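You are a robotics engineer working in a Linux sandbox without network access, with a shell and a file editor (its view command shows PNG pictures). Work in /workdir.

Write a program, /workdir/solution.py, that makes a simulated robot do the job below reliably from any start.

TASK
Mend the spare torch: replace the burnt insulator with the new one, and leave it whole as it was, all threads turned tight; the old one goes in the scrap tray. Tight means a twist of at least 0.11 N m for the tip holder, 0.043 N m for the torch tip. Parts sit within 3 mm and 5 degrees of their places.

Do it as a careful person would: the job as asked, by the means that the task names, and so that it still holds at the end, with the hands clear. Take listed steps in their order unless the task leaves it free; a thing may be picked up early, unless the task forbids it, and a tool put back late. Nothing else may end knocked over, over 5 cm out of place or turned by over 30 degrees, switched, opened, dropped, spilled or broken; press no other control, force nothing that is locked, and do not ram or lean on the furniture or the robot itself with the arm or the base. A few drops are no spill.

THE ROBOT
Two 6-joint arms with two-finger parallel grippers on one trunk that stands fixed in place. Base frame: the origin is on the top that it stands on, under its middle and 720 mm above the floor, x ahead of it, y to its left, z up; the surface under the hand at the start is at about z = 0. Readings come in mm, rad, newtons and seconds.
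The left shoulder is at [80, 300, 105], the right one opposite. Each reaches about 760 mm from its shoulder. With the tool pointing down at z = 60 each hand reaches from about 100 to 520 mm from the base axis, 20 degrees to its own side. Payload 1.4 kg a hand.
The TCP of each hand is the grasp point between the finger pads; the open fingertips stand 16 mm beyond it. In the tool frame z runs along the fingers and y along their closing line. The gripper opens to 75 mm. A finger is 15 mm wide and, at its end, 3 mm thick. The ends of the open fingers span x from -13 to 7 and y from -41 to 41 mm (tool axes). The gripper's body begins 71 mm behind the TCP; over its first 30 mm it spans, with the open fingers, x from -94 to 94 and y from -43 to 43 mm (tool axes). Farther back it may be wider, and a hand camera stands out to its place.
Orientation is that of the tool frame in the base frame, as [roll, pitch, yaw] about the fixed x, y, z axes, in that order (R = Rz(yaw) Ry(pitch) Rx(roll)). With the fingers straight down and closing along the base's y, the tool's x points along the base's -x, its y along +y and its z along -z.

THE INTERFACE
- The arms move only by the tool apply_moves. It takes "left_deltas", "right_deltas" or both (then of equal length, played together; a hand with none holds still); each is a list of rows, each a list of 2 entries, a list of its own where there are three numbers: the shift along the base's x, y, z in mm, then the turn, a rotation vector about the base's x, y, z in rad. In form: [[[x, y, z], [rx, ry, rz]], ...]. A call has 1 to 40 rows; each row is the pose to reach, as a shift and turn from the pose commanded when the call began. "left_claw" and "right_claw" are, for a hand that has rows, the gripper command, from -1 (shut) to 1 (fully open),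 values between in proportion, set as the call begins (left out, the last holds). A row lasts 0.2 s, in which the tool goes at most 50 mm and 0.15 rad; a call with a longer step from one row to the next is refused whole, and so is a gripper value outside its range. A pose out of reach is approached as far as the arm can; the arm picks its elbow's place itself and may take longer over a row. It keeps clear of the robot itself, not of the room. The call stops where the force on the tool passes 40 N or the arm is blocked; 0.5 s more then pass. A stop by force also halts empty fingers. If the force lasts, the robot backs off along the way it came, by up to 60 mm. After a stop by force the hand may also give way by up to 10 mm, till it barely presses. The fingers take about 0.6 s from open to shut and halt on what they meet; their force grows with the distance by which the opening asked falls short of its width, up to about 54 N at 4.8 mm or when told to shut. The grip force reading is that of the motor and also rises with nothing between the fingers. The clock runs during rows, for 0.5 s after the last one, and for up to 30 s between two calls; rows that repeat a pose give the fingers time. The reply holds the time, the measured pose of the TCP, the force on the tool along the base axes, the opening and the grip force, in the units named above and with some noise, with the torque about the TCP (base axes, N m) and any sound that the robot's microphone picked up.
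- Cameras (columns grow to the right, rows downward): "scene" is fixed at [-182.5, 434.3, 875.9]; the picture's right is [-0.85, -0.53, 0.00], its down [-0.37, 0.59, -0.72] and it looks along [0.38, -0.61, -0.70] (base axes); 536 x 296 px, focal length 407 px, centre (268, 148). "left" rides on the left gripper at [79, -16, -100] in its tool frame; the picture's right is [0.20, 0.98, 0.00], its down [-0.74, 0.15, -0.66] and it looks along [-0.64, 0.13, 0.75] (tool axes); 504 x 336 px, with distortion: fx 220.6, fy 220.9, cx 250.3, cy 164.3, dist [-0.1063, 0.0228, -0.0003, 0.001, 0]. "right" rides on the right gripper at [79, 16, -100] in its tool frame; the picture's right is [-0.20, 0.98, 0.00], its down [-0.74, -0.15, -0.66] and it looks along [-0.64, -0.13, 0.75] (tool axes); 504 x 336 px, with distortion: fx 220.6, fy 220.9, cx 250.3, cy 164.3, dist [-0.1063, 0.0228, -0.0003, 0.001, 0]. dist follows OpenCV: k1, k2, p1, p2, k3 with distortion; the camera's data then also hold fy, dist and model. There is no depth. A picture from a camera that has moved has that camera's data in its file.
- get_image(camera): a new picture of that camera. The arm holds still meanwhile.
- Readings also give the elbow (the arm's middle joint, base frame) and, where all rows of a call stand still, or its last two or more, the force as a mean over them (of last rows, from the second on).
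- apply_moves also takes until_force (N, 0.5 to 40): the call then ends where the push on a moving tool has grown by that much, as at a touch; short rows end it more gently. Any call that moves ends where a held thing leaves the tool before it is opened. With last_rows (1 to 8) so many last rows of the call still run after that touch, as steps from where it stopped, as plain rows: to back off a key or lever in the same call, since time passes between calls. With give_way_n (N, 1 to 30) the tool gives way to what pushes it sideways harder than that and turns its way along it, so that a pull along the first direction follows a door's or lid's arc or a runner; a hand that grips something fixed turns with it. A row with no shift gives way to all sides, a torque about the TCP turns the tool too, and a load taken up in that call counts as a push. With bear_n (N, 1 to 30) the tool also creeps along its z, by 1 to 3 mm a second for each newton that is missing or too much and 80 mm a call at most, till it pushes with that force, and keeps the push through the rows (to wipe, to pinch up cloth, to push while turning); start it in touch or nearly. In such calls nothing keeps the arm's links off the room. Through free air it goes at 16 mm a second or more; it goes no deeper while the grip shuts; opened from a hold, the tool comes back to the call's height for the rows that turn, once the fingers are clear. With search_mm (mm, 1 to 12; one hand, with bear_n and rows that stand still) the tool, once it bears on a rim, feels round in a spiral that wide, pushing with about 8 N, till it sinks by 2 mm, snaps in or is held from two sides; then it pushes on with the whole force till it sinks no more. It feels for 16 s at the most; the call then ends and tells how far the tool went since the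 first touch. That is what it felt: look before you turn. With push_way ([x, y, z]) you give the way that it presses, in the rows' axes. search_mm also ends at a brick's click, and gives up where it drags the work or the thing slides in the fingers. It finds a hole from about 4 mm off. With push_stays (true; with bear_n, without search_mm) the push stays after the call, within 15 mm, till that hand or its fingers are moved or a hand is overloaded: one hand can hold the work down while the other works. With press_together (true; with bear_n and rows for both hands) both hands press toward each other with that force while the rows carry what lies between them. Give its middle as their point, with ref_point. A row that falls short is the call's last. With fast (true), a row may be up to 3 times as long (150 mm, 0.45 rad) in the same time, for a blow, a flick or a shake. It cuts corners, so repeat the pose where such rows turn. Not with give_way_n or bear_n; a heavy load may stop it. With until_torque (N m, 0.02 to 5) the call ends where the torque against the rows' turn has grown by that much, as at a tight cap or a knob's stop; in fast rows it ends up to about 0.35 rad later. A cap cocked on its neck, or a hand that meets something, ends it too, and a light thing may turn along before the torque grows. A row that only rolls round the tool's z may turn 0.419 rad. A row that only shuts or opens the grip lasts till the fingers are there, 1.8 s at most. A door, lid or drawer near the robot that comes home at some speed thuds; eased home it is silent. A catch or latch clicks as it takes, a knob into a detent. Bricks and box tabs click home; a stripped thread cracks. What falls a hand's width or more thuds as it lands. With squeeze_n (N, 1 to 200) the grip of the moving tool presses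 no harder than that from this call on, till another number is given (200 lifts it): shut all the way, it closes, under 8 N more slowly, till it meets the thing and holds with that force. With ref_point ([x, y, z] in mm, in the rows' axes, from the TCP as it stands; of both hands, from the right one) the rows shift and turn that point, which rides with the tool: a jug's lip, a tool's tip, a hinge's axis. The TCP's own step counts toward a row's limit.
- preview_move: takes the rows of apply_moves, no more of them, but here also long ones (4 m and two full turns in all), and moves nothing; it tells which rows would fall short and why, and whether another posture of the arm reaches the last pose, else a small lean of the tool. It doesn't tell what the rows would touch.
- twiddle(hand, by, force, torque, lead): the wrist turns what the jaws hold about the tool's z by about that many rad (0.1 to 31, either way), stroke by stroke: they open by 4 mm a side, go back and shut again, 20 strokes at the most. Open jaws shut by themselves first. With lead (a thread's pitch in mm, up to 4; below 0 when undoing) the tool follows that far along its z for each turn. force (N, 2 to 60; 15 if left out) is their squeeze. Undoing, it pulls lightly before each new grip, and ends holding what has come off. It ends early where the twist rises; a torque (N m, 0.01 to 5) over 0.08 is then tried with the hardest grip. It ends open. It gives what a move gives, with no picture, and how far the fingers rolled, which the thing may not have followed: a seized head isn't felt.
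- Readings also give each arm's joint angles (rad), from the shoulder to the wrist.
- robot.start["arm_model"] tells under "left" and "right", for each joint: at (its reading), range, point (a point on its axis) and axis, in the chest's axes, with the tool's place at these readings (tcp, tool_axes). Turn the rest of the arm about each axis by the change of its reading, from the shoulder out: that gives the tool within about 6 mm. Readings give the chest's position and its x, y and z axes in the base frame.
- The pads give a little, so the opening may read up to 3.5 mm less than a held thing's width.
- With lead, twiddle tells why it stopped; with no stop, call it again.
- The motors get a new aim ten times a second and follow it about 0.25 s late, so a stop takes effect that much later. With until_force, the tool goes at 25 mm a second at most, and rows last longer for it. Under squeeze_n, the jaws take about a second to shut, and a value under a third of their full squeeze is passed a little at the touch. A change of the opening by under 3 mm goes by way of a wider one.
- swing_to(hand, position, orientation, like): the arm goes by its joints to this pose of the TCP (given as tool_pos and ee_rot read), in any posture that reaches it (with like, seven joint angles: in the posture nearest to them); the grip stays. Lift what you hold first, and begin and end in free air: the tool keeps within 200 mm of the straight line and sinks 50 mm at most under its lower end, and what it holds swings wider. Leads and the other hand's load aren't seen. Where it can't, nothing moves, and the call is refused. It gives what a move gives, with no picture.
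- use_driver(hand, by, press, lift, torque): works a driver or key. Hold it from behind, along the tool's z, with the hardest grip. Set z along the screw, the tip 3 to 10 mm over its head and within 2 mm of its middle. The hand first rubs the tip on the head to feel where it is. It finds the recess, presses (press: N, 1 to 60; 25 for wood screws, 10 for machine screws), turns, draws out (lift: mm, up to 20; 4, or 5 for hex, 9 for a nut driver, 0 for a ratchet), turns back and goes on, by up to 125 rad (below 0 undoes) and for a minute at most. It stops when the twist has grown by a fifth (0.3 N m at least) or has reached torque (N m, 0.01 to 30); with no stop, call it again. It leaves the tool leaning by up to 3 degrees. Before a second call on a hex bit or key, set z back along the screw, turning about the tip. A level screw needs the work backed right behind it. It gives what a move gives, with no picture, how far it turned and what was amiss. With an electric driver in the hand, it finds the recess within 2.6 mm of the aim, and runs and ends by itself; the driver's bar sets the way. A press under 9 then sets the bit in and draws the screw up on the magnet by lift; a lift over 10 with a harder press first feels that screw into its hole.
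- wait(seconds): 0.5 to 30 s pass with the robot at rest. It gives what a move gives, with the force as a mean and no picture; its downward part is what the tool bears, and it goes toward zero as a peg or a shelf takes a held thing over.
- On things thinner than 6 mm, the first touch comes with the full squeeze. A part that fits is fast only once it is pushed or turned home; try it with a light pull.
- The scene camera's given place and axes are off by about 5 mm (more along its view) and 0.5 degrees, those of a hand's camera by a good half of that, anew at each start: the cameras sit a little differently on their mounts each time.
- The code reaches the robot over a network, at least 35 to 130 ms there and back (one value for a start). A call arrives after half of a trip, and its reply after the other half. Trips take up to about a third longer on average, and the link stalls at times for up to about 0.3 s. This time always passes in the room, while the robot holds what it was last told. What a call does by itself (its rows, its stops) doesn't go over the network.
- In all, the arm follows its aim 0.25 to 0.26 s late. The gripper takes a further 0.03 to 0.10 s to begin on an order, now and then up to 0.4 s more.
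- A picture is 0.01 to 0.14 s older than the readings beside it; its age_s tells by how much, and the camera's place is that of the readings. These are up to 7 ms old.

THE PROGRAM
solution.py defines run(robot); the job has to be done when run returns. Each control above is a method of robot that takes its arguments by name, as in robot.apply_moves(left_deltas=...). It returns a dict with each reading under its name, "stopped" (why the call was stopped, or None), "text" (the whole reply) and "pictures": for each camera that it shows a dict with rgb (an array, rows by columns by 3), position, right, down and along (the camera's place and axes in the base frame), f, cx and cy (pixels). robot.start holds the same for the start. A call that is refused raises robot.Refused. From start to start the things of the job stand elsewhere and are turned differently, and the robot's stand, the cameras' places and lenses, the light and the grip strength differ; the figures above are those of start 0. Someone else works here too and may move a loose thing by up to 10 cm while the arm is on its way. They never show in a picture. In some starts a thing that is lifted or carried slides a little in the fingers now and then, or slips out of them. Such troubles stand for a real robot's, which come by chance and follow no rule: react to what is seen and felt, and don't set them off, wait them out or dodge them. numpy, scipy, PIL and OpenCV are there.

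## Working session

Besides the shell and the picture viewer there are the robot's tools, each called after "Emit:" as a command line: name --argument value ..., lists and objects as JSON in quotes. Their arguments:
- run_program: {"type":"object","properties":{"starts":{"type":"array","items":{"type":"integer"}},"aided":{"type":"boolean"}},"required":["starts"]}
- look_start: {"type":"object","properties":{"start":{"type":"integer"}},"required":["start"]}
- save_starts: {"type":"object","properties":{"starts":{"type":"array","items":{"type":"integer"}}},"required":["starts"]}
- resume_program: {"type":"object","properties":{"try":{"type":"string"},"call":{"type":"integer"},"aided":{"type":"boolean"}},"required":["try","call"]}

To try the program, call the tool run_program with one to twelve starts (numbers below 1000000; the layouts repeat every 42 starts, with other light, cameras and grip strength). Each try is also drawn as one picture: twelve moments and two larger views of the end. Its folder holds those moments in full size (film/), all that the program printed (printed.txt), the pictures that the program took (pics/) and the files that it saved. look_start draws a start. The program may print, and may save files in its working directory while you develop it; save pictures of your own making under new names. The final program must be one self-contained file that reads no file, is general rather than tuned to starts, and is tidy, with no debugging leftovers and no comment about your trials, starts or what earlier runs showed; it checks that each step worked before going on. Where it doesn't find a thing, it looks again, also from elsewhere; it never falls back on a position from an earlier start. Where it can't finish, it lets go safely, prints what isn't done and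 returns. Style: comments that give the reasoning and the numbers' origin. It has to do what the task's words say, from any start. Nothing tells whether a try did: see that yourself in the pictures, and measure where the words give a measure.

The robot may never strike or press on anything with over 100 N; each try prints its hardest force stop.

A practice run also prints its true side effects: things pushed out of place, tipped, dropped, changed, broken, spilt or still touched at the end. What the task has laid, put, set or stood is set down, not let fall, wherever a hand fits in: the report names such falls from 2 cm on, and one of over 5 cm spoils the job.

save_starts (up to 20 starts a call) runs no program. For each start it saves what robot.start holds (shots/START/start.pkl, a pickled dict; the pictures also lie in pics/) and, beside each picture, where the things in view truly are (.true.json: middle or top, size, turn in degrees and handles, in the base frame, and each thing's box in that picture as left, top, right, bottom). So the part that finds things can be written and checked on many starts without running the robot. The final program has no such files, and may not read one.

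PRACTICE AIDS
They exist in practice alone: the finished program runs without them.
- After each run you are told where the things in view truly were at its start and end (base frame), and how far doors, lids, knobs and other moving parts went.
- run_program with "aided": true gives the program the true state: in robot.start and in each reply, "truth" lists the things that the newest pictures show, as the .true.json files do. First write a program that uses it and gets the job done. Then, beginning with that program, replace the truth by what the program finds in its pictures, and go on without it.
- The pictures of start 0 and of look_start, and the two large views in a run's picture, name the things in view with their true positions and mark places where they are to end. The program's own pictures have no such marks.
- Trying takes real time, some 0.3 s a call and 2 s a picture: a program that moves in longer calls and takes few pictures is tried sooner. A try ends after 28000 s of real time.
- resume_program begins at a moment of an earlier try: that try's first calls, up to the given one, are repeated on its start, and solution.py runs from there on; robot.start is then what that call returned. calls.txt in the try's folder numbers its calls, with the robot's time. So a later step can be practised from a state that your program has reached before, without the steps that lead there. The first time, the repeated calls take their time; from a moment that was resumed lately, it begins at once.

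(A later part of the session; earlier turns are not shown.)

```bash
cd /workdir && sed -n 1,400p src/f_job.py
```

```text
# -------------------------------------------------------------------------------------- the job

Plan = namedtuple('Plan', 'score hand hold yaw')

ATTEMPTS = 7                # at each step
YAW_STEP = 0.13
HEADINGS = np.arange(24) * np.pi / 12
LEANS = np.arange(0, 0.61, 0.1)
SAG = 2.0                   # so much too low a part reads while the hand bears on it
SPARE_OPENING = 16.0        # the fingers pass a part 8 mm off on either side


def level(place, height=0.0):
    """A pose set upright at a height."""
    return pose([*place[:2, 3], height]) @ spin(np.arctan2(place[1, 0], place[0, 0]))


def lying(place):
    return place[2, 2] < 0.8


def laid(part, middle, heading, slope=0.0):
    """Pose of a part that lies with its top toward a heading."""
    return (pose(middle) @ spin(heading) @ pose(rotation=turn([0, np.pi / 2 - slope, 0]))
            @ pose(-part.height / 2 * UP))


def dip(lean):
    """How far the fingertip's lower corner is below the pinch."""
    return 6 * (np.cos(lean) + abs(np.sin(lean)))


def hold_at(point, lean):
    """A part's pose in the tool frame, when the fingers pinch a point of it and lean from its axis."""
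    axes = pointing_down(0, lean)
    return inv(pose(point - axes @ PINCH_POINT, axes))


def lean_of(hold):
    return np.arctan2(-hold[0, 2], -hold[2, 2])


def holding(part, lean):
    """The hold on a standing part."""
    return hold_at((part.pinch + dip(lean) - dip(0)) * UP, lean)


def holding_across(part, lean, way):
    """The hold on a lying part whose top points away from the camera (way 1) or to it (way -1)."""
    over = max(dip(lean) + 3.5 - part.radius, 0)
    return hold_at(np.array([-way * over, 0, part.pinch_lying]), lean + way * np.pi / 2)


def upending(part):
    """The hand leans as far as the bench lets it, to have most of a quarter turn left the other way."""
    return holding_across(part, -0.5, 1)


def upright_holds(part, leans=LEANS):
    """Holds on a standing part, each with its cost."""
    return [(12 * abs(lean), holding(part, lean)) for lean in leans]


def lying_holds(part):
    """The same for a lying one.  With all but the first it can only be laid somewhere else.

    Near the torch the hand may have to come askew, or rolled about the part: the pads square it up.
    """
    holds, middle = [(0, upending(part))], pose(part.pinch_lying * UP)
    for skew, roll, lean, way in product((0, 0.4, -0.4), (0, 0.3, -0.3),
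                                         (0, 0.2, -0.2, 0.4, -0.4, 0.6), (1, -1)):
        aslant = middle @ pose(rotation=turn([skew, 0, 0])) @ spin(roll) @ inv(middle)
        holds.append((8 + 12 * (abs(lean) + abs(skew) + 2 * abs(roll)),
                      holding_across(part, lean, way) @ inv(aslant)))
    return holds


def righted(part, hold):
    """The pose in the tool that an upended part has once it is let go.

    The camera would meet the bench before a short part is quite upright.  Set on its rim, such a
    part tips the rest of the way by itself: 0.3 rad or so, where 0.47 would topple the holder.
    """
    rim = pose([part.radius, 0, 0])
    for tilt in np.arange(0, 0.5, 0.02):
        upright = hold @ rim @ pose(rotation=turn([0, -tilt, 0])) @ inv(rim)
        if carry(inv(upright), HEEL)[2] > 14:
            break
    return upright


def tool_for(place, yaw, hold):
    """The tool pose that has a held part at a place, turned about its axis by a yaw."""
    return (place if lying(place) else pose(place[:3, 3])) @ spin(yaw) @ inv(hold)


def middle_of(part, place):
    return carry(place, part.height / 2 * UP)


def best_of(fits):
    return max([NO_FIT, *fits], key=lambda fit: fit.share)


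class Job:
    # Bearing and roll of the hand for each picture of a sweep over the bench.  The rolled ones put
    # the camera far to the side, to see behind things.
    SWEEPS = (((-0.5, 0), (0.05, 0), (0.0, 1.0), (0.6, 0), (1.45, -0.9), (1.15, 0)),
              ((0.85, 0), (0.5, 0.9), (0.3, 0), (1.0, -0.8), (1.45, 0)))

    def __init__(self, robot):
        self.hands = Hand(robot, 'right'), Hand(robot, 'left')
        self.hand = self.hands[0]       # the one at work; the other is stowed
        self.nozzle, self.holder, self.diffuser, self.burnt, self.new = parts = torch_parts()
        self.tip = torch_tip()
        self.bench = Bench(parts, [hand.shoulder for hand in self.hands])
        self.mishaps = []               # poses of the hand at which something went wrong

    # Looking.

    def hidden(self, view):
        """What of the hand and its load is in the camera's way."""
        hand = self.hand
        load = [carry(view.tool @ hand.hold, hand.part.corners)] if hand.part else []
        return view.fingers() + load

    def calibrate_camera(self):
        """The camera sits some mm off its given place: find where, from the fingertips in sight."""
        view, shape = self.hand.look(), gripper_shape(self.hand.opening)
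        offsets = grid(1.5, 9, 9, 9) @ view.camera[:3, :3].T
        rough = view.search(shape, [view.tool], offsets, [])
        fit = view.fit(shape, rough, rough, [5, 5, 5, 0, 0, 0], [], (3, 2, 2, 1.5, 1.5, 1.5))
        note('mount', (inv(fit.pose) @ view.camera)[:3, 3], fit.share, fit.count)  #DEV
        if fit.share > 0.7:
            self.hand.mount = inv(fit.pose) @ view.camera
        return fit.share > 0.7

    def find_plate(self, view, hidden):
        """Fit of the torch's base plate anywhere in a picture."""
        shape = TORCH_BASE + [(lathe((15, 50), (15, 138)), NO_EDGE)]
        best = NO_FIT
        for height in (0, 15, -15):     # 3 degrees of error in the camera's tilt make so much
            for middle in view.patches(view.colours[GREEN], height + 8, 3000, 25000):
                turns = [pose(middle + height * UP) @ spin(yaw)
                         for yaw in np.arange(0, np.pi, np.pi / 24)]
                rough = view.search(shape, turns, grid(3, 33, 33), hidden)
                fit = view.fit(shape, rough, rough, [8, 8, 8, .07, .07, .07], hidden,
                               (8, 6, 5, 4, 3, 2, 2, 1.5, 1.5))
                note('  plate?', middle, fit.pose[:3, 3], fit.share, fit.count)  #DEV
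                # Fitted so freely, the plate must be in sight for the most part and, from nearby,
                # met all round.  The leaflet's pictures of it have fewer than 150 points.
                distance = norm(view.camera[:3, 3] - fit.pose[:3, 3])
                if fit.count > max(150, 45000 / distance) and fit.share > max(
                        best.share + 0.05, 0.92 * (distance < NEARBY)):
                    best = fit
            if best.share > 0.9:
                break
        if best.count and self.bench.torch is not None and (
                best.pose[:3, 0] @ self.bench.torch[:3, 0] < 0):    # it looks alike both ways
            return best._replace(pose=best.pose @ spin(np.pi))
        return best

    def observe(self, carve=True):
        """Take a picture, and learn from it where the hand is and what room there is."""
        hand, bench = self.hand, self.bench
        view = hand.look()
        hidden, fit = self.hidden(view), NO_FIT
        if hand.sightings:
            hidden += bench.bodies()
            fit = view.fit(TORCH_BASE, bench.torch, pose(view.tool[:3, 3]),
                           [2, 2, 2, .012, .012, .012], hidden)
        if not hand.sightings or fit.count > 120 and fit.share < 0.85:
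            fit = best_of([fit, self.find_plate(view, hidden)])
        # A right fit meets 95 % of the outline, or 70 % from afar, where the bolt heads blur.
        view.anchored = fit.count > 120 and fit.share > (0.8 if fit.count > 250 else 0.65)
        if view.anchored:
            if bench.torch is None:
                bench.torch = level(fit.pose)
                for part in self.nozzle, self.holder, self.diffuser, self.burnt:
                    part.place = bench.seat(part.seat)
            before = view.tool  #DEV
            view.tool = bench.torch @ inv(fit.pose) @ view.tool
            hand.sighted(view.tool, norm(view.camera[:3, 3] - bench.torch[:3, 3]))
            note('  seen', gap(before, view.tool) * [1, 1, 1, 57, 57, 57], fit.share, fit.count, 'at', view.tool[:3, 3] - bench.torch[:3, 3])  #DEV
        else:  #DEV
            note('  seen no plate', fit.share, fit.count)  #DEV
        if carve:
            bench.carve(view)
        return view

    def spot_tray(self, view):
        hidden = self.hidden(view) + self.bench.bodies()
        for middle in view.patches(view.colours[YELLOW], 14, 2500, 40000):
            turns = [pose(middle) @ spin(yaw) for yaw in np.arange(0, np.pi, np.pi / 18)]
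            rough = view.search(TRAY, turns, grid(4, 44, 44), hidden)
            fit = view.fit(TRAY, rough, rough, [6, 6, 2, 0, 0, .15], hidden, (6, 4, 3, 2.5, 2.5))
            note('tray?', fit.pose[:3, 3] - self.bench.torch[:3, 3], fit.share, fit.count)  #DEV
            if fit.share > 0.5 and fit.count > 50:
                self.bench.tray = level(fit.pose)
                self.bench.forget(carry(self.bench.tray, TRAY[0][0]))
                return True
        return False

    def spot_trunk(self, view):
        hidden = self.hidden(view) + self.bench.bodies()
        rough = view.search(TRUNK_FOOT, [pose()], grid(2, 30, 30), hidden)
        fit = view.fit(TRUNK_FOOT, rough, rough, [3, 3, 0, 0, 0, 0], hidden)
        note('trunk?', fit.pose[:3, 3], fit.share, fit.count)  #DEV
        if fit.share > 0.65 and fit.count > 60:
            self.bench.trunk = fit.pose

    def in_front(self, view, part, point):
        """All that may hide a part at a point."""
        bench, eye = self.bench, view.camera[:2, 3]
        things = bench.bodies(but=part) + [carry(bench.torch, piece) for piece in (CLAMP, COLLAR)]
        return self.hidden(view) + [
            corners for corners in things if corners[:, 2].max() > point[2] + 2
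            and norm(corners.mean(0)[:2] - eye) < norm(point[:2] - eye)]

    def ground(self, view):
        """Mask of what a part may rest on: the bench, the torch's plate and the tray."""
        bench, ground = self.bench, view.bench
        for place, corners, colour in (bench.torch, PLATE, GREEN), (bench.tray, TRAY[0][0], YELLOW):
            if place is not None:
                ground = ground | view.colours[colour] & ~view.open_sight([carry(place, corners)])
        return ground

    def match(self, view, part, places, reach):
        """Fit of a part that stands or lies within reach of one of these poses."""
        hidden = self.in_front(view, part, places[0][:3, 3])
        rough = view.search(part.shape, places, grid(1.5, reach, reach), hidden)
        fit = view.fit(part.shape, rough, pose(middle_of(part, rough)),
                       [3, 3, 0, 0, 0, 0.1 * lying(rough)], hidden, (3, 2, 1.5, 1.5))
        note('  match', part.name, 'lying' * int(lying(rough)), middle_of(part, fit.pose) - self.bench.torch[:3, 3], fit.share, fit.count)  #DEV
        return fit if fit.count >= 15 else fit._replace(share=0.0)

    def settle(self, part, fit, least):
        """Take a fit for a part's place, if so great a share of its outline was met."""
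        if fit.share >= least:
            part.place = fit.pose
            self.bench.forget(carry(part.place, part.corners))
        return fit.share >= least

    def near_place(self, view, part, reach):
        """Fit of a part near the place that it is believed to have."""
        middle = pose(middle_of(part, part.place))
        turns = np.arange(-0.3, 0.35, 0.15) if lying(part.place) else [0]
        return self.match(view, part, [middle @ spin(angle) @ inv(middle) @ part.place
                                       for angle in turns], reach)

    def strangers(self, view, part):
        """Mask of all in a picture that is neither ground nor a known thing."""
        bench = self.bench
        trunk = carry(bench.trunk, lathe((55, 0), (55, 45), TRUNK[1]))
        known = self.hidden(view) + bench.bodies(but=part) + [trunk]
        known += [carry(bench.torch, piece) for piece in (*BOLTS, COLLAR)]
        ground = self.ground(view) | view.colours[GREEN]
        return cv2.morphologyEx((view.open_sight(known) & ~ground).astype(np.uint8), cv2.MORPH_OPEN,
                                np.ones((3, 3), np.uint8))

    def ways_to_rest(self, part, eye, patch):
        """How a part may rest on the ray from a camera to a point of the bench: lists of poses."""
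        def on_ray(height):
            return patch + (eye - patch) * height / eye[2]

        def lying_at(height, slope=0.0):
            return [laid(part, on_ray(height), heading, slope) for heading in HEADINGS]

        floors, step = [self.bench.floor(on_ray(part.radius + 6))], CLAMP[-1, 2] - PLATE[-1, 2]
        if self.bench.beside_torch(on_ray(CLAMP[-1, 2])):
            floors.append(CLAMP[-1, 2])
            if part.height > 2 * step:      # long enough to lean on the clamp's edge
                for slope in np.array([1, -1]) * np.arcsin(step / part.height):
                    yield lying_at(CLAMP[-1, 2] - step / 2 + part.radius, slope)
        for floor in floors:
            yield [pose(on_ray(floor + part.height / 2) - part.height / 2 * UP)]
            yield lying_at(floor + part.radius)

    def spot(self, view, part):
        """Fits of a part to the patches in a picture that could be it."""
        mask = view.colours[RED] if part is self.new else self.strangers(view, part)
        area = 2 * part.radius * part.height
        fits = [self.match(view, part, places, 8 + part.height / 5)
                for patch in view.patches(mask, 0, 0.25 * area, 8 * area)
                for places in self.ways_to_rest(part, view.camera[:3, 3], patch)]
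        return [fit for fit in fits if fit.share > 0.4 and self.on_ground(view, part, fit.pose)
                and not self.bench.sunk(part, fit.pose)]

    def triangulate(self, views, part, place):
        """Fit of a part to pictures from several sides, which tell its height and slope too."""
        (view, hidden), *others = [(view, self.in_front(view, part, place[:3, 3])) for view in views]
        frame = pose(middle_of(part, place)) @ spin(np.arctan2(place[1, 2], place[0, 2]))
        fit = view.fit(part.shape, place, frame, [3, 3, 3, 0, *[0.12 * lying(place)] * 2], hidden,
                       (3, 3, 2, 2, 1.5, 1.5), others)
        note('  triangulated', part.name, middle_of(part, fit.pose) - self.bench.torch[:3, 3], fit.pose[:3, 2], fit.share, fit.count)  #DEV
        return NO_FIT if self.bench.sunk(part, fit.pose) else fit

    def on_ground(self, view, part, place):
        """Ground shows round a real part, but not round the leaflet's pictures of it."""
        points, normals, _ = view.outline(part.shape[:1], place)
        return view.sample(self.ground(view), view.project(points) + 4 * normals).mean() > 0.3

    def fit_on_torch(self, view, part, lowest, highest):
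        """Fit of a part on the torch, with its foot between two heights."""
        hidden, middle = self.hidden(view), self.bench.seat((lowest + highest) / 2)
        rough = view.search(part.shape, [middle], grid(1, 0, 0, (highest - lowest) / 2), hidden)
        fit = view.fit(part.shape, rough, rough, [.4, .4, 3, 0, 0, 0], hidden, (3, 2, 1.5, 1.5))
        note('  on torch', part.name, fit.pose[:3, 3] - self.bench.torch[:3, 3], fit.share, fit.count)  #DEV
        return fit

    def fit_near_seat(self, view, part):
        return self.fit_on_torch(view, part, part.seat - 2, part.seat + 10)

    def height_on_torch(self, view, part):
        return self.fit_near_seat(view, part).pose[2, 3]

    def lookout(self, bearing, roll=0.0):
        """Hold the hand high and close to its shoulder, its camera looking out over the bench.

        Angles count toward the other arm.  So near the shoulder the hand is clear of everything.
        """
        hand = self.hand
        bearing, roll = hand.inward * bearing, hand.inward * roll
        place = hand.shoulder + turn(bearing * UP) @ [150, 0, 190]
        hand.follow([hand.joints_near(pose(place, pointing_down(bearing + roll)))])

    def draw_in(self):
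        """Bring the hand back to its shoulder, over whatever is in the way."""
        hand = self.hand
        bearing = np.clip(hand.bearing(hand.pose[:3, 3]), -1.2, 1.2)
        home = pose(hand.shoulder + turn(bearing * UP) @ [150, 0, 160], pointing_down(bearing))
        if hand.sightings:
            try:
                self.travel(home)
            except Trouble:     # boxed in: it came from above, so there is room that way
                with suppress(Trouble):
                    while hand.pose[2, 3] < 180:
                        hand.follow(hand.line(hand.pose, raised(hand.pose, 20)))
        self.lookout(hand.inward * bearing)

    def stow(self):
        self.draw_in()
        self.lookout(-0.6)

    def sweep(self, lookouts):
        """Pictures of the bench.  They are placed last, when the arm's errors are best known."""
        hand, views = self.hand, []
        for bearing, roll in lookouts:
            self.lookout(bearing, roll)
            views.append((self.observe(carve=False), hand.joints))
        if not hand.sightings:
            return []
        for view, joints in views:
            if view.anchored:
                self.spot_trunk(view)
            else:
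                view.tool = hand.pose_at(joints)
            self.bench.carve(view)
        self.bench.forget(carry(self.bench.torch, PLATE))
        return [view for view, _ in views[::-1]]

    def use(self, hand):
        """Change hands.  At its first use a hand learns its camera's place."""
        if hand is not self.hand:
            self.stow()
            self.hand = hand
        if not hand.awake:
            for bearing in (-0.6, -1.0, -0.2, 0.4):
                self.lookout(bearing)
                hand.awake = self.calibrate_camera()
                if hand.awake:
                    return
            raise Trouble(f'the {hand.side} camera does not show the fingertips')

    def look_round(self):
        """Sweeps from ever more places, with both hands, for as long as they are asked for."""
        for hand, lookouts in product(sorted(self.hands, key=lambda hand: hand is not self.hand),
                                      self.SWEEPS):
            self.use(hand)
            self.draw_in()
            hand.open_to(FULLY_OPEN)
            yield self.sweep(lookouts)

    def viewpoints(self, part, point):
        """Hands and poses for a close look at a point, each from a new side with nothing between."""
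        eyes, nearest = [], self.nearest_hand(pose(point))
        for hand in nearest, *set(self.hands) - {nearest}:
            room = Room(self.bench.relief(hand, [part]))
            for lean, height in product((0, 0.3, 0.6, -0.3), (70, 110, 150)):
                place, hold = pose(point * [1, 1, 0] + height * UP), holding(part, lean)
                for _, yaw in sorted(self.yaws(hand, part, hold, place, room), reverse=True):
                    tool = tool_for(place, yaw, hold)
                    eye = (tool @ hand.mount)[:3, 3]
                    if room.shows(point, eye) and all(norm(eye - other) > 70 for other in eyes):
                        eyes.append(eye)
                        yield hand, tool

    def inspect(self, part, point, guesses=()):
        """Look for a part from close above a point, where it shows how it stands or lies.
```

```bash
cd /workdir && sed -n 456,820p src/f_job.py
```

```text
            raise Trouble('the scrap tray was not found')

    def survey(self):
        """Find the torch, the tray and the new insulator."""
        for self.hand in self.hands[::-1]:
            self.hand.open_to(0)        # shut, it is 25 mm narrower on the side of the leaflet
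            self.stow()
            self.hand.open_to(FULLY_OPEN)
        for views in self.look_round():
            for view in views:
                if self.bench.tray is None:
                    self.spot_tray(view)
                if self.new.place is None:
                    self.settle(self.new, best_of(fit for fit in self.spot(view, self.new)
                                                  if fit.pose[2, 3] < 1), 0.55)     # it stands on the bench
            if self.bench.tray is not None and self.new.place is not None:
                return
        raise Trouble('the torch, the scrap tray or the new insulator was not found')

    def check_hold(self, view):
        """Make sure that the part is still in the fingers, and see how it sits in them."""
        hand, part = self.hand, self.hand.part
        if not hand.grips(part):
            raise Trouble(f'the {part.name} slipped out of the fingers')
        if hand.first_hold is None:
            return
        # It can only turn a little about the pads' closing line, and slide while it fills them.
        hidden, about = view.fingers(back_to=0), view.tool @ pose(PINCH_POINT)
        place = view.tool @ hand.first_hold
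        fit = view.fit(part.shape, place, about, [1, 0, .7, 0, .015, 0], hidden)
        tilted = [about @ pose(rotation=turn([0, tilt, 0])) @ inv(about) @ place
                  for tilt in (0, 0.05, -0.05)]
        slides = grid(1, 7, 0, 40)
        pinches = carry(inv(hand.first_hold), PINCH_POINT)[2] - slides[:, 2]
        slides = slides[(pinches > 2) & (pinches < part.shape[0][0][:, 2].max() + 4)]
        rough = view.search(part.shape, tilted, slides @ place[:3, :3].T, hidden)
        slid = view.fit(part.shape, rough, about, [2, 0, 2, 0, .02, 0], hidden, (3, 2, 1.5, 1.5))
        note('  held', part.name, gap(hand.first_hold, inv(view.tool) @ fit.pose)[[0, 2, 4]] * [1, 1, 57], fit.share, fit.count, '| slid', gap(hand.first_hold, inv(view.tool) @ slid.pose)[[0, 2, 4]] * [1, 1, 57], slid.share, slid.count, 'opening', hand.opening)  #DEV
        if slid.share > max(fit.share + 0.15, 0.6):
            note('  SLID')  #DEV
            hand.hold = hand.first_hold = inv(view.tool) @ slid.pose
        elif fit.share > 0.5:
            hand.hold = inv(view.tool) @ fit.pose

    # Planning.

    def nearest_hand(self, place):
        """The right hand, unless the left one is clearly nearer."""
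        right, left = (norm(place[:3, 3] - hand.shoulder) for hand in self.hands)
        return self.hands[int(left < right - 60)]

    def room(self, hand, part, place):
        """The room for handling a part at a place.  What it sits on there is not in the way."""
        bench, without = self.bench, [part]
        if bench.on_torch(place):
            without += ['stem'] + [other for other in bench.parts if bench.on_torch(other.place)]
        return Room(bench.relief(hand, without))

    def rise(self, part, place):
        """How far a part must go straight up from a place to come clear."""
        if not self.bench.on_torch(place):
            return 30.0
        top = self.holder.seat + self.holder.height if part is self.nozzle else STEM_TOP
        return max(top + 4 - place[2, 3], 0)

    def yaws(self, hand, part, hold, place, room, leeway=0):
        """Yaws at which a hand can have a part at a place and rise from it, with their merit.

        For the last mm of the rise, as many as leeway, the hand may lean to reach.
        """
        points, found = gripper_points(part.width + SPARE_OPENING, hand.mount), []
        bearing, rise = hand.bearing(place[:3, 3]), self.rise(part, place)
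        # A lying part leaves no choice: the fingers come from above.
        for yaw in ([np.pi * (lean_of(hold) < 0)] if lying(place)
                    else bearing + YAW_STEP * np.arange(-17, 18)):
            low = tool_for(place, yaw, hold)
            clearance = min(room.clearance(carry(raised(low, height), points))
                            for height in (0, rise / 2, rise))
            if clearance and carry(low, HEEL)[2] > 0 and all(hand.joints_for(raised(low, height), 0.05) is not None
                                 for height in (0, rise - leeway)) and hand.may_go(low):
                failures = sum(norm(step[:2]) < 30 and norm(step[3:]) < 0.4
                               for step in (gap(low, mishap) for mishap in self.mishaps))
                blind = not room.shows(carry(low, PINCH_POINT), (low @ hand.mount)[:3, 3])
                twist = abs(wrapped(yaw_of(low) - bearing))
                found.append((clearance - 3 * twist - 8 * (failures + blind), yaw))
        return found

    def plan(self, part, hands, holds, goals=()):
        """The best way to take a part so that it can also be put at the goals; None if there is none.

        Merit is mm of clearance, less something for a twisted or leaning wrist, for a change of
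        hands and for a pose that has gone wrong before.
        """
        best = None
        for hand in hands:
            ends = [(place, self.room(hand, part, place)) for place in (part.place, *goals)]
            for cost, hold in holds:
                cost += 12 * (hand is not self.hands[0])
                if best and best.score >= max(Room.MARGINS) - cost:
                    continue
                choices = [self.yaws(hand, part, hold, *end) for end in ends]
                if all(choices):
                    score = min(max(choice)[0] for choice in choices) - cost
                    if not best or score > best.score:
                        best = Plan(score, hand, hold, max(choices[0])[1])
        note('plan', part.name, best and (best.hand.side, round(best.score, 1), 'lean', round(lean_of(best.hold), 2), 'swing', round(wrapped(yaw_of(tool_for(part.place, best.yaw, best.hold)) - best.hand.bearing(part.place[:3, 3])), 2)).__repr__())  #DEV
        return best

    def stroke(self, part):
        """The least and the greatest yaw for turning a part on the torch.

        They are whole sixths of a turn apart, so that each new grip meets the hexagon's flats.
        """
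        place = self.bench.seat(part.seat)
        free = [yaw for _, yaw in self.yaws(self.hand, part, holding(part, 0), place,
                                            self.room(self.hand, part, place))]
        run = max(np.split(free, np.flatnonzero(np.diff(free) > 1.5 * YAW_STEP) + 1), key=len)
        sixths = min((len(run) - 1) * YAW_STEP // (np.pi / 3), 4)
        if sixths < 1:
            raise Trouble(f'there is no room to turn the {part.name}')
        note('stroke', sixths * 60, run.mean() - self.hand.bearing(place[:3, 3]))  #DEV
        return run.mean() - sixths * np.pi / 6, run.mean() + sixths * np.pi / 6

    def bare_spots(self, part, hands):
        """Points on the bench in easy reach of these hands and well away from all else, best first."""
        bench = self.bench
        relief = bench.relief(self.hand, without=[part])
        to_any, to_tall = (Bench.CELL * cv2.distanceTransform((relief <= height).astype(np.uint8),
                                                              cv2.DIST_L2, 5) for height in (0, 35))
        to_parts = np.min([bench.distance(corners.mean(0)) for corners in bench.bodies(but=part)], 0)
        spacing = 120 if part is self.nozzle else 75    # the hand's body passes over the others
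        score = (np.minimum(to_any, 50) + np.minimum(to_tall, 105) + np.minimum(to_parts, spacing)
                 - 0.3 * bench.distance(bench.torch[:3, 3]))
        score[(to_any < 30) | (bench.cells[..., 0] < 60)] = -np.inf     # behind, the trunk is between
        for hand in hands:      # nearer, the camera meets the arm; farther, the hand cannot rise
            radius = bench.distance(hand.shoulder)
            score -= 0.8 * np.maximum(radius - 330, 0) + np.maximum(240 - radius, 0)
            score[(radius < 205) | (radius > 420)] = -np.inf
        while score.max() > -np.inf:
            point = np.r_[bench.cells[np.unravel_index(score.argmax(), score.shape)], 0]
            score[bench.distance(point) < 30] = -np.inf
            yield point

    def park(self, takers=()):
        """Put the held part on the bench, so that these hands can take it again.

        Held across, it is stood upright if the hand can lean that far, else laid down ready for it.
        """
        hand, part = self.hand, self.hand.part
        lay = not -0.5 < lean_of(hand.hold) < 1.12
        if not lay and lean_of(hand.hold) > 0.9:
            hand.hold, hand.first_hold = righted(part, hand.hold), None
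        needs = [(hand, hand.hold)] + ([(hand, upending(part))] if lay else
                                       [(taker, holding(part, 0)) for taker in takers])
        rooms = {user: Room(self.bench.relief(user, [part])) for user, _ in needs}
        best = -np.inf, None
        for point in islice(self.bare_spots(part, rooms), 25):
            for place in ([laid(part, point + part.radius * UP, heading) for heading in HEADINGS[::2]]
                          if lay else [pose(point)]):
                merit = min(max(self.yaws(user, part, hold, place, rooms[user]), default=[-np.inf])[0]
                            for user, hold in needs)
                if merit > best[0] + 2:
                    best = merit, place
            if best[0] > 9:
                break
        if best[1] is None:
            raise Trouble(f'there is no room to put the {part.name} down')
        note('park', part.name, best[1][:2, 3], best[0], lay)  #DEV
        self.set_down(best[1])

    # Handling.

    def crossing(self, ends, radius, berth):
        """Joint angles from one pose to another, drawn in to a radius from the shoulder between.

        The way keeps a berth ahead of the robot's trunk.
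        """
        hand, halves = self.hand, []
        for end in ends:
            ahead = pose([max(berth - end[0, 3], 0), 0, 0]) @ end
            outward = (ahead[:3, 3] - hand.shoulder) * [1, 1, 0]
            halves.append([end, ahead, pose(-outward * max(1 - radius / norm(outward), 0)) @ ahead])
        corners = [hand.joints_near(corner) for corner in halves[0] + halves[1][::-1]]
        path = corners[:1]
        for first, last in zip(corners, corners[1:]):
            count = int(np.ceil(np.abs(last - first).max() / 0.06))
            path += [first + (last - first) * (i + 1) / count for i in range(count)]
        return path

    def route(self, target):
        """Joint angles up, across and down to a pose, as low and as directly as there is room for."""
        hand = self.hand
        here, points = hand.pose, gripper_points(hand.opening, hand.mount)
        if hand.part:
            points = np.vstack([points, carry(hand.hold, hand.part.corners[::4])])
        # Keep over the tallest loose part everywhere, since someone may have moved it.
        room = Room(np.maximum(self.bench.relief(hand), self.nozzle.height))
        best = -np.inf, None, None
        heights = np.r_[0, np.arange(min(here[2, 3], target[2, 3]) + 10, 235, 15)]
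        for berth, radius, height in product((0, 170), (np.inf, 400, 340, 280, 220, 160), heights):
            ends = [raised(end, max(height - end[2, 3], 0)) for end in (here, target)]
            try:
                across = self.crossing(ends, radius, berth)
            except Trouble:
                continue
            # After a mishap the hand may start nearer to something than it ever would go.
            clear = [room.clearance(carry(hand.pose_at(joints), points)) for joints in across]
            rest = np.trim_zeros(clear, 'f')
            score = min(rest) - 3 * (len(clear) - len(rest)) if rest and min(rest) else -np.inf
            if score > best[0]:
                best = score, ends, across
            if score >= 9:
                break
        score, ends, across = best
        if score < -15:
            return None
        note('travel', target[:3, 3] - self.bench.torch[:3, 3], 'clear', score, 'at', ends[0][2, 3], ends[1][2, 3], len(across))  #DEV
        up = hand.line(here, ends[0], 20) + across[:1] * 2
        return up + across + across[-1:] * 2 + hand.line(ends[1], target, 20)

    def travel(self, *targets):
        """Go to the first of these poses that there is a way to."""
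        path = next(filter(None, map(self.route, targets)), None)
        if not path:
            raise Trouble(f'the {self.hand.side} hand has no free way to {targets[0][:3, 3].round()}')
        self.hand.follow(path)

    def hover(self, part, low):
        """The pose over a grip at which the fingertips are above all that stands there."""
        floor = STEM_TOP if self.bench.on_torch(part.place) else 30
        return raised(low, max(carry(part.place, part.corners)[:, 2].max(), floor) + 28 - low[2, 3])

    def line_up(self, part, yaw, hold):
        """Bring the open fingers round a part, looking again until they are right."""
        hand = self.hand
        on_bench = not self.bench.on_torch(part.place)
        for attempt, slack in enumerate((1, 1, 1, 1.5, 2)):
            if on_bench and hand.touches():     # resting fingertips do not slide
                hand.go(raised(tool_for(part.place, yaw, hold), 6), tries=1)
            hand.go(tool_for(part.place, yaw, hold))
            view = self.observe()
            if on_bench:
                # The fingers shade it now: with under 57 % of its outline met, the fit is 4 mm off.
                fit = self.near_place(view, part, 6)
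                if not self.settle(part, fit, 0.57) and fit.count > 60 and fit.share < 0.2:
                    part.place = None       # where it was is in plain sight, and it is not there
                    break
            error = gap(hand.pose, tool_for(part.place, yaw, hold))
            note('  off by', error * [1, 1, 1, 57, 57, 57])  #DEV
            # A fingertip on the plate holds the hand up and aside; it slides off as the fingers shut.
            held_up = np.clip(-error[2], 0, 5) if attempt and on_bench else 0
            if (norm(error[:2]) < 2 * slack + 0.6 * held_up and abs(error[2] + held_up) < 1.5 * slack
                    and norm(error[3:5]) < 0.02 * slack):
                return view
        raise Trouble(f'the fingers could not be set round the {part.name}')

    def reach_round(self, part, yaw, hold):
        """Go over a part, make sure that it is still there, and lower the open fingers round it."""
        hand, planned = self.hand, part.place
        hand.open_to(part.width + SPARE_OPENING)
        self.travel(self.hover(part, tool_for(planned, yaw, hold)))
        view = self.observe()
        if not self.bench.on_torch(planned):
            if not self.settle(part, self.near_place(view, part, 15), 0.45):
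                part.place = None
            if part.place is None or norm(gap(planned, part.place)[:2]) > 10:
                raise Trouble(f'the {part.name} is not where it was')
        low = tool_for(part.place, yaw, hold)
        hand.go(self.hover(part, low), within=3, tries=1)
        # Away from the torch the hand's height can be 7 mm off: there the fingertips feel for it.
        spare = (carry(low, gripper_points(0, hand.mount))[:, 2].min()
                 - carry(part.place, part.corners)[:, 2].min())
        if spare < 8 and norm(gap(self.bench.torch, low)[:2]) > 100:
            hand.go(raised(low, 10), tries=1)
            higher = min(self.touch_down(raised(low, -spare)) - SAG, 7)     # they do not sag
            sight = view.camera[:3, 3] - middle_of(part, part.place)
            part.place = pose(sight * higher / sight[2]) @ part.place
            note('  floor', planned[2, 3], '->', part.place[2, 3])  #DEV
        return self.line_up(part, yaw, hold)

    def pinch(self, part, yaw):
        """Shut the fingers on a part.  Returns its pose in the tool frame."""
        hand = self.hand
        hand.shut(part.squeeze)
        hand.relax()
        note('  shut', hand.opening, hand.reply[hand.side + '_grasp_force'])  #DEV
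        if not hand.grips(part):
            part.place = None
            raise Trouble(f'the fingers did not get hold of the {part.name}')
        # The pads centre the part between them.
        hold = inv(hand.pose) @ tool_for(part.place, yaw, np.eye(4))
        return pose(hold[:3, 3] * [1, 0, 1], pointing_down(0, lean_of(hold)).T)

    def lift(self, part, hold):
        """Raise a pinched part clear of where it stood."""
        hand = self.hand
        clear = part.place[2, 3] + self.rise(part, part.place) + 4
        hand.part, hand.hold, hand.first_hold, part.place = part, hold, hold, None
        hand.follow(hand.line(hand.pose, raised(hand.pose, clear - self.foot()[2]), 5))
        self.check_hold(self.observe())

    def foot(self):
        """Where the foot of the held part is."""
        return (self.hand.pose @ self.hand.hold)[:3, 3]

    def get_ready(self, hand):
        """Change to a hand, and have it learn from the torch where it truly is."""
        self.use(hand)
        if not hand.sightings and not any(self.sweep(lookouts) for lookouts in self.SWEEPS):
            raise Trouble(f'the {hand.side} camera does not show the torch')

    def visit_torch(self):
        """Look at the torch from nearby, in two steps, from whichever side there is room on."""
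        over = self.bench.seat(STEM_TOP + 40)[:3, 3]
        yaws = self.hand.bearing(over) + np.array([0, 0.4, -0.4, 0.8, -0.8, 1.2, -1.2])
        for short in 120, 40:
            self.travel(*(pose(over - turn(yaw * UP) @ [short, 0, 0], pointing_down(yaw))
                          for yaw in yaws))
            view = self.observe()
        return view

    def take(self, part, plan):
        note('TAKE', part.name)  #DEV
        self.get_ready(plan.hand)
        if self.hand.nearest_sighting > NEARBY and not self.bench.on_torch(part.place):
            with suppress(Trouble):     # it is worth a detour, but the hand can do without
                self.visit_torch()
        self.reach_round(part, plan.yaw, plan.hold)
        self.lift(part, self.pinch(part, plan.yaw))

    def shift(self, part, takers):
        """Move a part to a better spot on the bench.  Returns whether there was a way to."""
        fallen = lying(part.place)
        plan = self.plan(part, self.hands, lying_holds(part) if fallen
                         else upright_holds(part, np.arange(-0.5, 0.75, 0.1)))
        if plan:
            self.take(part, plan)
            self.park(() if fallen else takers)
        return plan is not None

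    def fetch(self, part, hands, goals=(), leans=LEANS):
        """Take a part, held so that it can be put at the goals.

        One that lies, or stands where no hold serves both ends, is first moved to a better spot.
        If it cannot be got at, its neighbours are, and at last the hand may all but graze the trunk.
        """
        def distance(other):
            return norm(other.place[:2, 3] - part.place[:2, 3])

        neighbours = sorted((other for other in self.bench.loose()
                             if other not in (part, self.burnt) and distance(other) < 140),
                            key=distance)
        for _ in range(7):
            plan = not lying(part.place) and self.plan(part, hands, upright_holds(part, leans), goals)
            if plan:
                return self.take(part, plan)
            if self.shift(part, [self.nearest_hand(goal) for goal in goals]):
                continue
            if neighbours:
                self.shift(neighbours.pop(0), [self.nearest_hand(self.bench.torch)])
            elif self.bench.grazing:
                break
            else:
                self.bench.grazing = True
        raise Trouble(f'neither hand has a way to move the {part.name}')
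```

```bash
cd /workdir && sed -n 820,1146p src/f_job.py; cat build.py
```

```text
        raise Trouble(f'neither hand has a way to move the {part.name}')

    def bring(self, place, yaw=None):
        """Carry the held part to just over a place.  Returns the hand's yaw and a picture there."""
        hand, part = self.hand, self.hand.part
        if yaw is None:
            yaws = self.yaws(hand, part, hand.hold, place, self.room(hand, part, place), leeway=7)
            if not yaws:
                raise Trouble(f'the {hand.side} hand has no way to put the {part.name} down')
            yaw = max(yaws)[1]
        self.travel(tool_for(raised(place, self.rise(part, place) + 8), yaw, hand.hold))
        view = self.observe()
        self.check_hold(view)
        return yaw, view

    def bear_down(self, target):
        """Aim 5 mm below a pose: a touch there is certain, and the arm presses 4 N.

        Returns how far over the pose the hand was held up.
        """
        hand = self.hand
        hand.follow(hand.line(hand.pose, raised(target, -5), 2.5), free=False)
        note('  lowered', gap(target, hand.pose)[:3], hand.reply[hand.side + '_contact_force'], hand.reply[hand.side + '_moment'])  #DEV
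        if hand.part and not hand.grips(hand.part):
            raise Trouble(f'the {hand.part.name} slipped out of the fingers')
        return gap(target, hand.pose)[2] + SAG

    def touch_down(self, target):
        """The same, but going deeper until something does hold the hand up."""
        for deeper in 0, 4, 8:
            over = self.bear_down(raised(target, -deeper))
            if over > -1.8:
                break
        return over - deeper

    def lower(self, place, yaw):
        """Lower the held part to a place.  Returns the height that its foot got to."""
        return place[2, 3] + self.bear_down(tool_for(place, yaw, self.hand.hold))

    def let_go(self, part):
        """Open the fingers and raise them over the part."""
        hand = self.hand
        hand.relax()
        hand.part = None
        hand.open_to(part.width + SPARE_OPENING)
        hand.go(self.hover(part, hand.pose), tries=1)

    def set_down(self, place, yaw=None):
        """Put the held part at a place; with a yaw, it has been brought there already."""
        hand, part = self.hand, self.hand.part
        note('SET DOWN', part.name)  #DEV
        if yaw is None:
            yaw, _ = self.bring(place)
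        # Far from the torch the height may be 9 mm off; the lowest loose thing is 12 mm high.
        if self.touch_down(tool_for(place, yaw, hand.hold)) > 11:
            self.check_hold(self.observe())         # it may have slid down on the way
            if self.foot()[2] + SAG > place[2, 3] + 11:
                self.bench.block(place[:3, 3])
                raise Trouble(f'something is in the way of setting the {part.name} down')
        part.place = pose(self.foot() + SAG * UP, place[:3, :3])    # here touch knows best
        self.bench.grazing = False
        upended = hand.first_hold is None
        self.let_go(part)
        if upended or not self.settle(part, self.near_place(self.observe(), part, 6), 0.5):
            if not self.inspect(part, middle_of(part, part.place)):
                part.place = None
                raise Trouble(f'the {part.name} is not where it was set down')

    def centre(self, place, yaw):
        """Hold the part at a place, looking again until it is within 1.5 mm of it."""
        hand = self.hand
        for _ in range(4):
            hand.go(tool_for(place, yaw, hand.hold), within=1.2, tries=2)
            self.check_hold(self.observe())
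            note('  off by', gap(hand.pose, tool_for(place, yaw, hand.hold)) * [1, 1, 1, 57, 57, 57])  #DEV
            if norm(self.foot()[:2] - place[:2, 3]) < 1.5:
                break

    def rock(self, place, yaw, tilt):
        """Roll the held part twice round its foot, like a settling coin, bearing on it lightly.

        The parts fit to 0.3 mm, finer than the arm can aim.  Tilted, a part dips over the edge that
        it rests on, and that edge draws it to the middle.
        """
        hand, rows = self.hand, np.arange(1, 25)
        tilts = tilt * np.minimum(np.minimum(rows, 24 - rows) / 3, 1)
        upright = spin(yaw) @ inv(hand.hold)
        hand.follow([hand.joints_near(pose(place[:3, 3], turn(tilt * turn(angle * UP)[:, 0])) @ upright)
                     for tilt, angle in zip(tilts, rows * np.pi / 6)], free=False)

    def pass_rim(self, rim, seat, yaw):
        """Get the held part's foot past an edge of the torch.

        A picture tells least about the part's distance, so that way it is also tried off the axis.
        """
        hand, inside, past = self.hand, max(rim - 5, seat), (rim + max(rim - 8, seat)) / 2
        for aside, rocked in product((0, 0, 2.5, -2.5, 0), (False, True)):
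            axis = pose(turn(yaw * UP) @ [aside, 0, 0]) @ self.bench.seat(0)
            if rocked:
                self.rock(raised(axis, rim - 6), yaw, hand.part.rims[rim])
            else:
                self.centre(raised(axis, rim + 4), yaw)
            reached = self.lower(raised(axis, inside), yaw)
            if reached < past:
                return
            if reached < rim + 5:       # the edge is where it is felt: the part may have slid unseen
                past = max(past, reached - 3)
        raise Trouble(f'the {hand.part.name} does not go onto the torch')

    def put_on(self, seat, yaw=None):
        """Slip the held part over the torch and lower it to a height.  Returns the height reached."""
        part, place = self.hand.part, self.bench.seat(seat)
        note('PUT ON', part.name)  #DEV
        yaw, _ = self.bring(place, yaw)
        top = seat + self.rise(part, place)
        if top > max(part.rims) + 5:
            self.centre(self.bench.seat(top), yaw)
        for rim in part.rims:
            self.pass_rim(rim, seat, yaw)
        over = self.touch_down(tool_for(place, yaw, self.hand.hold))
        if over < -9:
            raise Trouble(f'the {part.name} does not come to rest on the torch')
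        return seat + over

    def arc(self, angle, climb=0.0, step=0.11):
        """Joint angles that turn the hand about the torch's axis."""
        axis, here, count = self.bench.seat(0), self.hand.pose, int(abs(angle) / step) + 1
        return [self.hand.joints_near(raised(axis @ spin(angle * i / count) @ inv(axis) @ here,
                                             climb * i / count)) for i in range(1, count + 1)]

    def wind_back(self, part, yaw):
        """Let go of a part on the torch, turn the hand to a yaw and line it up there."""
        hand = self.hand
        hand.relax()
        hand.open_to(part.width + SPARE_OPENING)
        bearing = hand.bearing(self.bench.torch[:3, 3])
        hand.follow(self.arc(yaw - bearing - wrapped(yaw_of(hand.pose) - bearing)))
        return self.line_up(part, yaw, holding(part, 0))

    def unscrew(self):
        """Turn the tip holder stroke by stroke, until a light pull takes it off its stud."""
        hand, part = self.hand, self.holder
        first, last = self.stroke(part)
        lead = PITCH * (last - first) / (2 * np.pi)
        view = self.reach_round(part, first, holding(part, 0))
        for _ in range(int(2 * (THREAD_START - part.seat) / lead)):
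            part.place = self.bench.seat(self.height_on_torch(view, part))
            hold, before = self.pinch(part, first), hand.pose[2, 3]
            # Aiming 2 mm high pulls with 2 N as it turns; the 6 mm after that are the test.
            path = self.arc(last - first, lead + 2)
            end = hand.pose_at(path[-1])
            hand.follow(path + hand.line(end, raised(end, 6), 3), free=False)
            note('  turned', hand.opening, hand.reply[hand.side + '_moment'], hand.reply[hand.side + '_contact_force'], 'rose', hand.pose[2, 3] - before)  #DEV
            if hand.pose[2, 3] - before > lead + 4.5:
                return self.lift(part, hold)
            view = self.wind_back(part, first)
        raise Trouble('the tip holder does not come off')

    def twist(self, part, angle, torque, step):
        """Turn a pinched part clockwise, bearing on it lightly.  Returns whether it took the torque."""
        hand = self.hand
        path = self.arc(-angle, -PITCH * angle / (2 * np.pi) - 3, step)
        before = hand.pose  #DEV
        stopped = hand.follow(path, free=False, until_torque=torque)
        note('  twisted', gap(before, hand.pose) * [1, 1, 1, 57, 57, 57], hand.opening, hand.reply[hand.side + '_moment'], hand.reply[hand.side + '_contact_force'], stopped)  #DEV
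        return stopped is not None

    # The steps.  Each can be begun again after a mishap.

    def lay_aside(self, part):
        hand = self.nearest_hand(self.bench.torch)
        if self.bench.on_torch(part.place):
            self.get_ready(hand)
            if part is self.holder:
                self.unscrew()
            else:
                self.fetch(part, [hand])
            self.park()

    def scrap(self):
        bench = self.bench
        if bench.tray is None:
            self.find_tray()
        self.fetch(self.burnt, self.hands, [raised(bench.tray, TRAY_FLOOR)])
        for _ in range(3):
            planned = bench.tray
            yaw, view = self.bring(raised(planned, TRAY_FLOOR))
            if not self.spot_tray(view):
                break
            if norm(gap(planned, bench.tray)[:2]) < 12:
                return self.set_down(raised(planned, TRAY_FLOOR), yaw)
        bench.tray = None
        raise Trouble('the scrap tray is not where it was')

    def leave_seated(self, part):
        """Let go of a part on the torch, and see that it is at the height of its seat."""
        part.place = self.bench.seat(part.seat)
        self.let_go(part)
        height = self.height_on_torch(self.observe(), part)
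        if height > part.seat + 2.5:
            part.place = self.bench.seat(height)
            raise Trouble(f'the {part.name} stands {height - part.seat:.0f} mm off its seat')

    def fit_ring(self, part):
        self.fetch(part, self.hands, [self.bench.seat(part.seat)])
        if self.put_on(part.seat) > part.seat + 4:
            raise Trouble(f'the {part.name} does not go down to its seat')
        self.leave_seated(part)

    def fit_holder(self):
        part, bench = self.holder, self.bench
        hand = self.nearest_hand(bench.torch)
        if bench.on_torch(part.place) and part.place[2, 3] < THREAD_START + 2:
            self.get_ready(hand)
            first, last = self.stroke(part)
            yaw = last
            self.reach_round(part, yaw, holding(part, 0))
            self.pinch(part, yaw)
        else:
            self.fetch(part, [hand], [bench.seat(THREAD_START)], leans=[0])
            first, last = self.stroke(part)
            yaw = last - 0.4            # to rock the part, the wrist must be free to roll both ways
            self.put_on(THREAD_START, yaw)
            part.place, hand.part = bench.seat(THREAD_START), None
            hand.relax()
        for _ in range(int(2 * (THREAD_START - part.seat) / PITCH * 2 * np.pi / (last - first))):
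            stopped, yaw = self.twist(part, yaw - first, 0.25, 0.11), last
            part.place = bench.seat(self.height_on_torch(self.wind_back(part, last), part))
            self.pinch(part, last)
            if stopped and part.place[2, 3] < part.seat + 1 and self.twist(part, 0.5, 0.25, 0.03):
                return self.leave_seated(part)
        raise Trouble('the tip holder does not turn tight')

    def try_tip(self):
        part = self.tip
        part.place = self.bench.seat(part.seat)
        first, last = self.stroke(part)
        yaw = (first + last) / 2 + np.pi / 6
        self.reach_round(part, yaw, holding(part, 0))
        for _ in range(12):
            self.pinch(part, yaw)
            if self.twist(part, np.pi / 3, 0.1, 0.03):
                return self.let_go(part)
            self.wind_back(part, yaw)
        raise Trouble('the torch tip does not turn tight')

    def fit_nozzle(self):
        part, bench = self.nozzle, self.bench
        self.fetch(part, [self.nearest_hand(bench.torch)], [bench.seat(part.seat)])
        hand = self.hand
        self.put_on(part.seat)
        for force in 14, 5, 5:
            hand.press(force)
            note('  pressed', self.foot() - bench.torch[:3, 3], hand.reply[hand.side + '_contact_force'], hand.reply[hand.side + '_moment'])  #DEV
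            if 'snap' in hand.reply['text']:
                return self.leave_seated(part)
        raise Trouble('the nozzle does not snap on')

    def steps(self):
        return [('finding the things', self.survey),
                ('taking the nozzle off', lambda: self.lay_aside(self.nozzle)),
                ('taking the tip holder off', lambda: self.lay_aside(self.holder)),
                ('taking the gas diffuser off', lambda: self.lay_aside(self.diffuser)),
                ('scrapping the burnt insulator', self.scrap),
                ('fitting the new insulator', lambda: self.fit_ring(self.new)),
                ('fitting the gas diffuser', lambda: self.fit_ring(self.diffuser)),
                ('screwing the tip holder tight', self.fit_holder),
                ('making sure that the tip is tight', self.try_tip),
                ('fitting the nozzle', self.fit_nozzle),
                ('clearing the hands', self.draw_in)]

    def empty_hand(self):
        """After a mishap: put down what the hand still holds, or open it, and get it clear."""
        hand, part, bench = self.hand, self.hand.part, self.bench
        hand.relax()
        if part and hand.grips(part):
            return self.park()
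        hand.part = None
        hand.open_to(hand.ajar)
        if part and norm(self.foot()[:2] - bench.torch[:2, 3]) < 12:
            return self.seek_on_torch(part, 0.0)       # the fingers will tell if it is not there
        hand.go(raised(hand.pose, max(110 - hand.pose[2, 3], 0)), tries=1)

    def recover(self):
        """Get back to where a step can begin: the hand empty, and the place of each part known."""
        self.mishaps.append(self.hand.pose)
        self.empty_hand()
        if self.bench.torch is not None:
            lost = [part for part in self.bench.parts if part.place is None]
            for part in lost:
                self.find(part)
            if not lost:        # a fresh look may show more room
                for view, part in product(next(self.look_round()), self.bench.loose()):
                    fit = self.near_place(view, part, 15)
                    if fit.count > 45:
                        self.settle(part, fit, 0.7)

    def give_up(self):
        for action in self.empty_hand, self.empty_hand, self.stow:
            try:
                action()
            except Trouble as trouble:
                print(f'Trouble in letting go: {trouble}.')


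def run(robot):
    job = Job(robot)
    steps = job.steps()
    first = resume(job)  #DEV
    for index, (name, step) in enumerate(steps):
        if index < first: continue  #DEV
        checkpoint(job, index, name)  #DEV
        for attempt in range(ATTEMPTS):
            try:
                if attempt:
                    job.recover()
                step()
                break
            except Trouble as trouble:
                print(f'Trouble in {name}: {trouble}.')
        else:
            job.give_up()
            print('Not done:', ', '.join(name for name, _ in steps[index:]))
            return
    print('The torch is mended.')


import sys,glob,re,pickle,os
# build.py final [out] | dev [run folder, step [, calls]] | off
mode=sys.argv[1]
src=''.join(open(f).read() for f in sorted(glob.glob('/workdir/src/[a-y]_*.py')))
if mode=='final':
    src=''.join(l for l in src.splitlines(True) if not l.rstrip().endswith('#DEV'))
    out=sys.argv[2] if len(sys.argv)>2 else '/workdir/solution.py'
else:
    replay=None
    if len(sys.argv)>3:
        replay=(sys.argv[2],int(sys.argv[3]),int(sys.argv[4]) if len(sys.argv)>4 else 0)
        print('resume at call',max(replay[2],pickle.load(open(replay[0]+'/log.pkl','rb'))[2][replay[1]]['call']))
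    src+=open('/workdir/src/z_dev.py').read()+'REPLAY = %r\n'%(replay,)
    if os.environ.get('EXP'): src+=open(os.environ['EXP']).read()
    open('/workdir/my/devsol.py','w').write(src)
    out='/workdir/solution.py' if mode=='dev' else None
if out: open(out,'w').write(src)
compile(src,'s','exec'); print(len(src.splitlines()),'lines')
```

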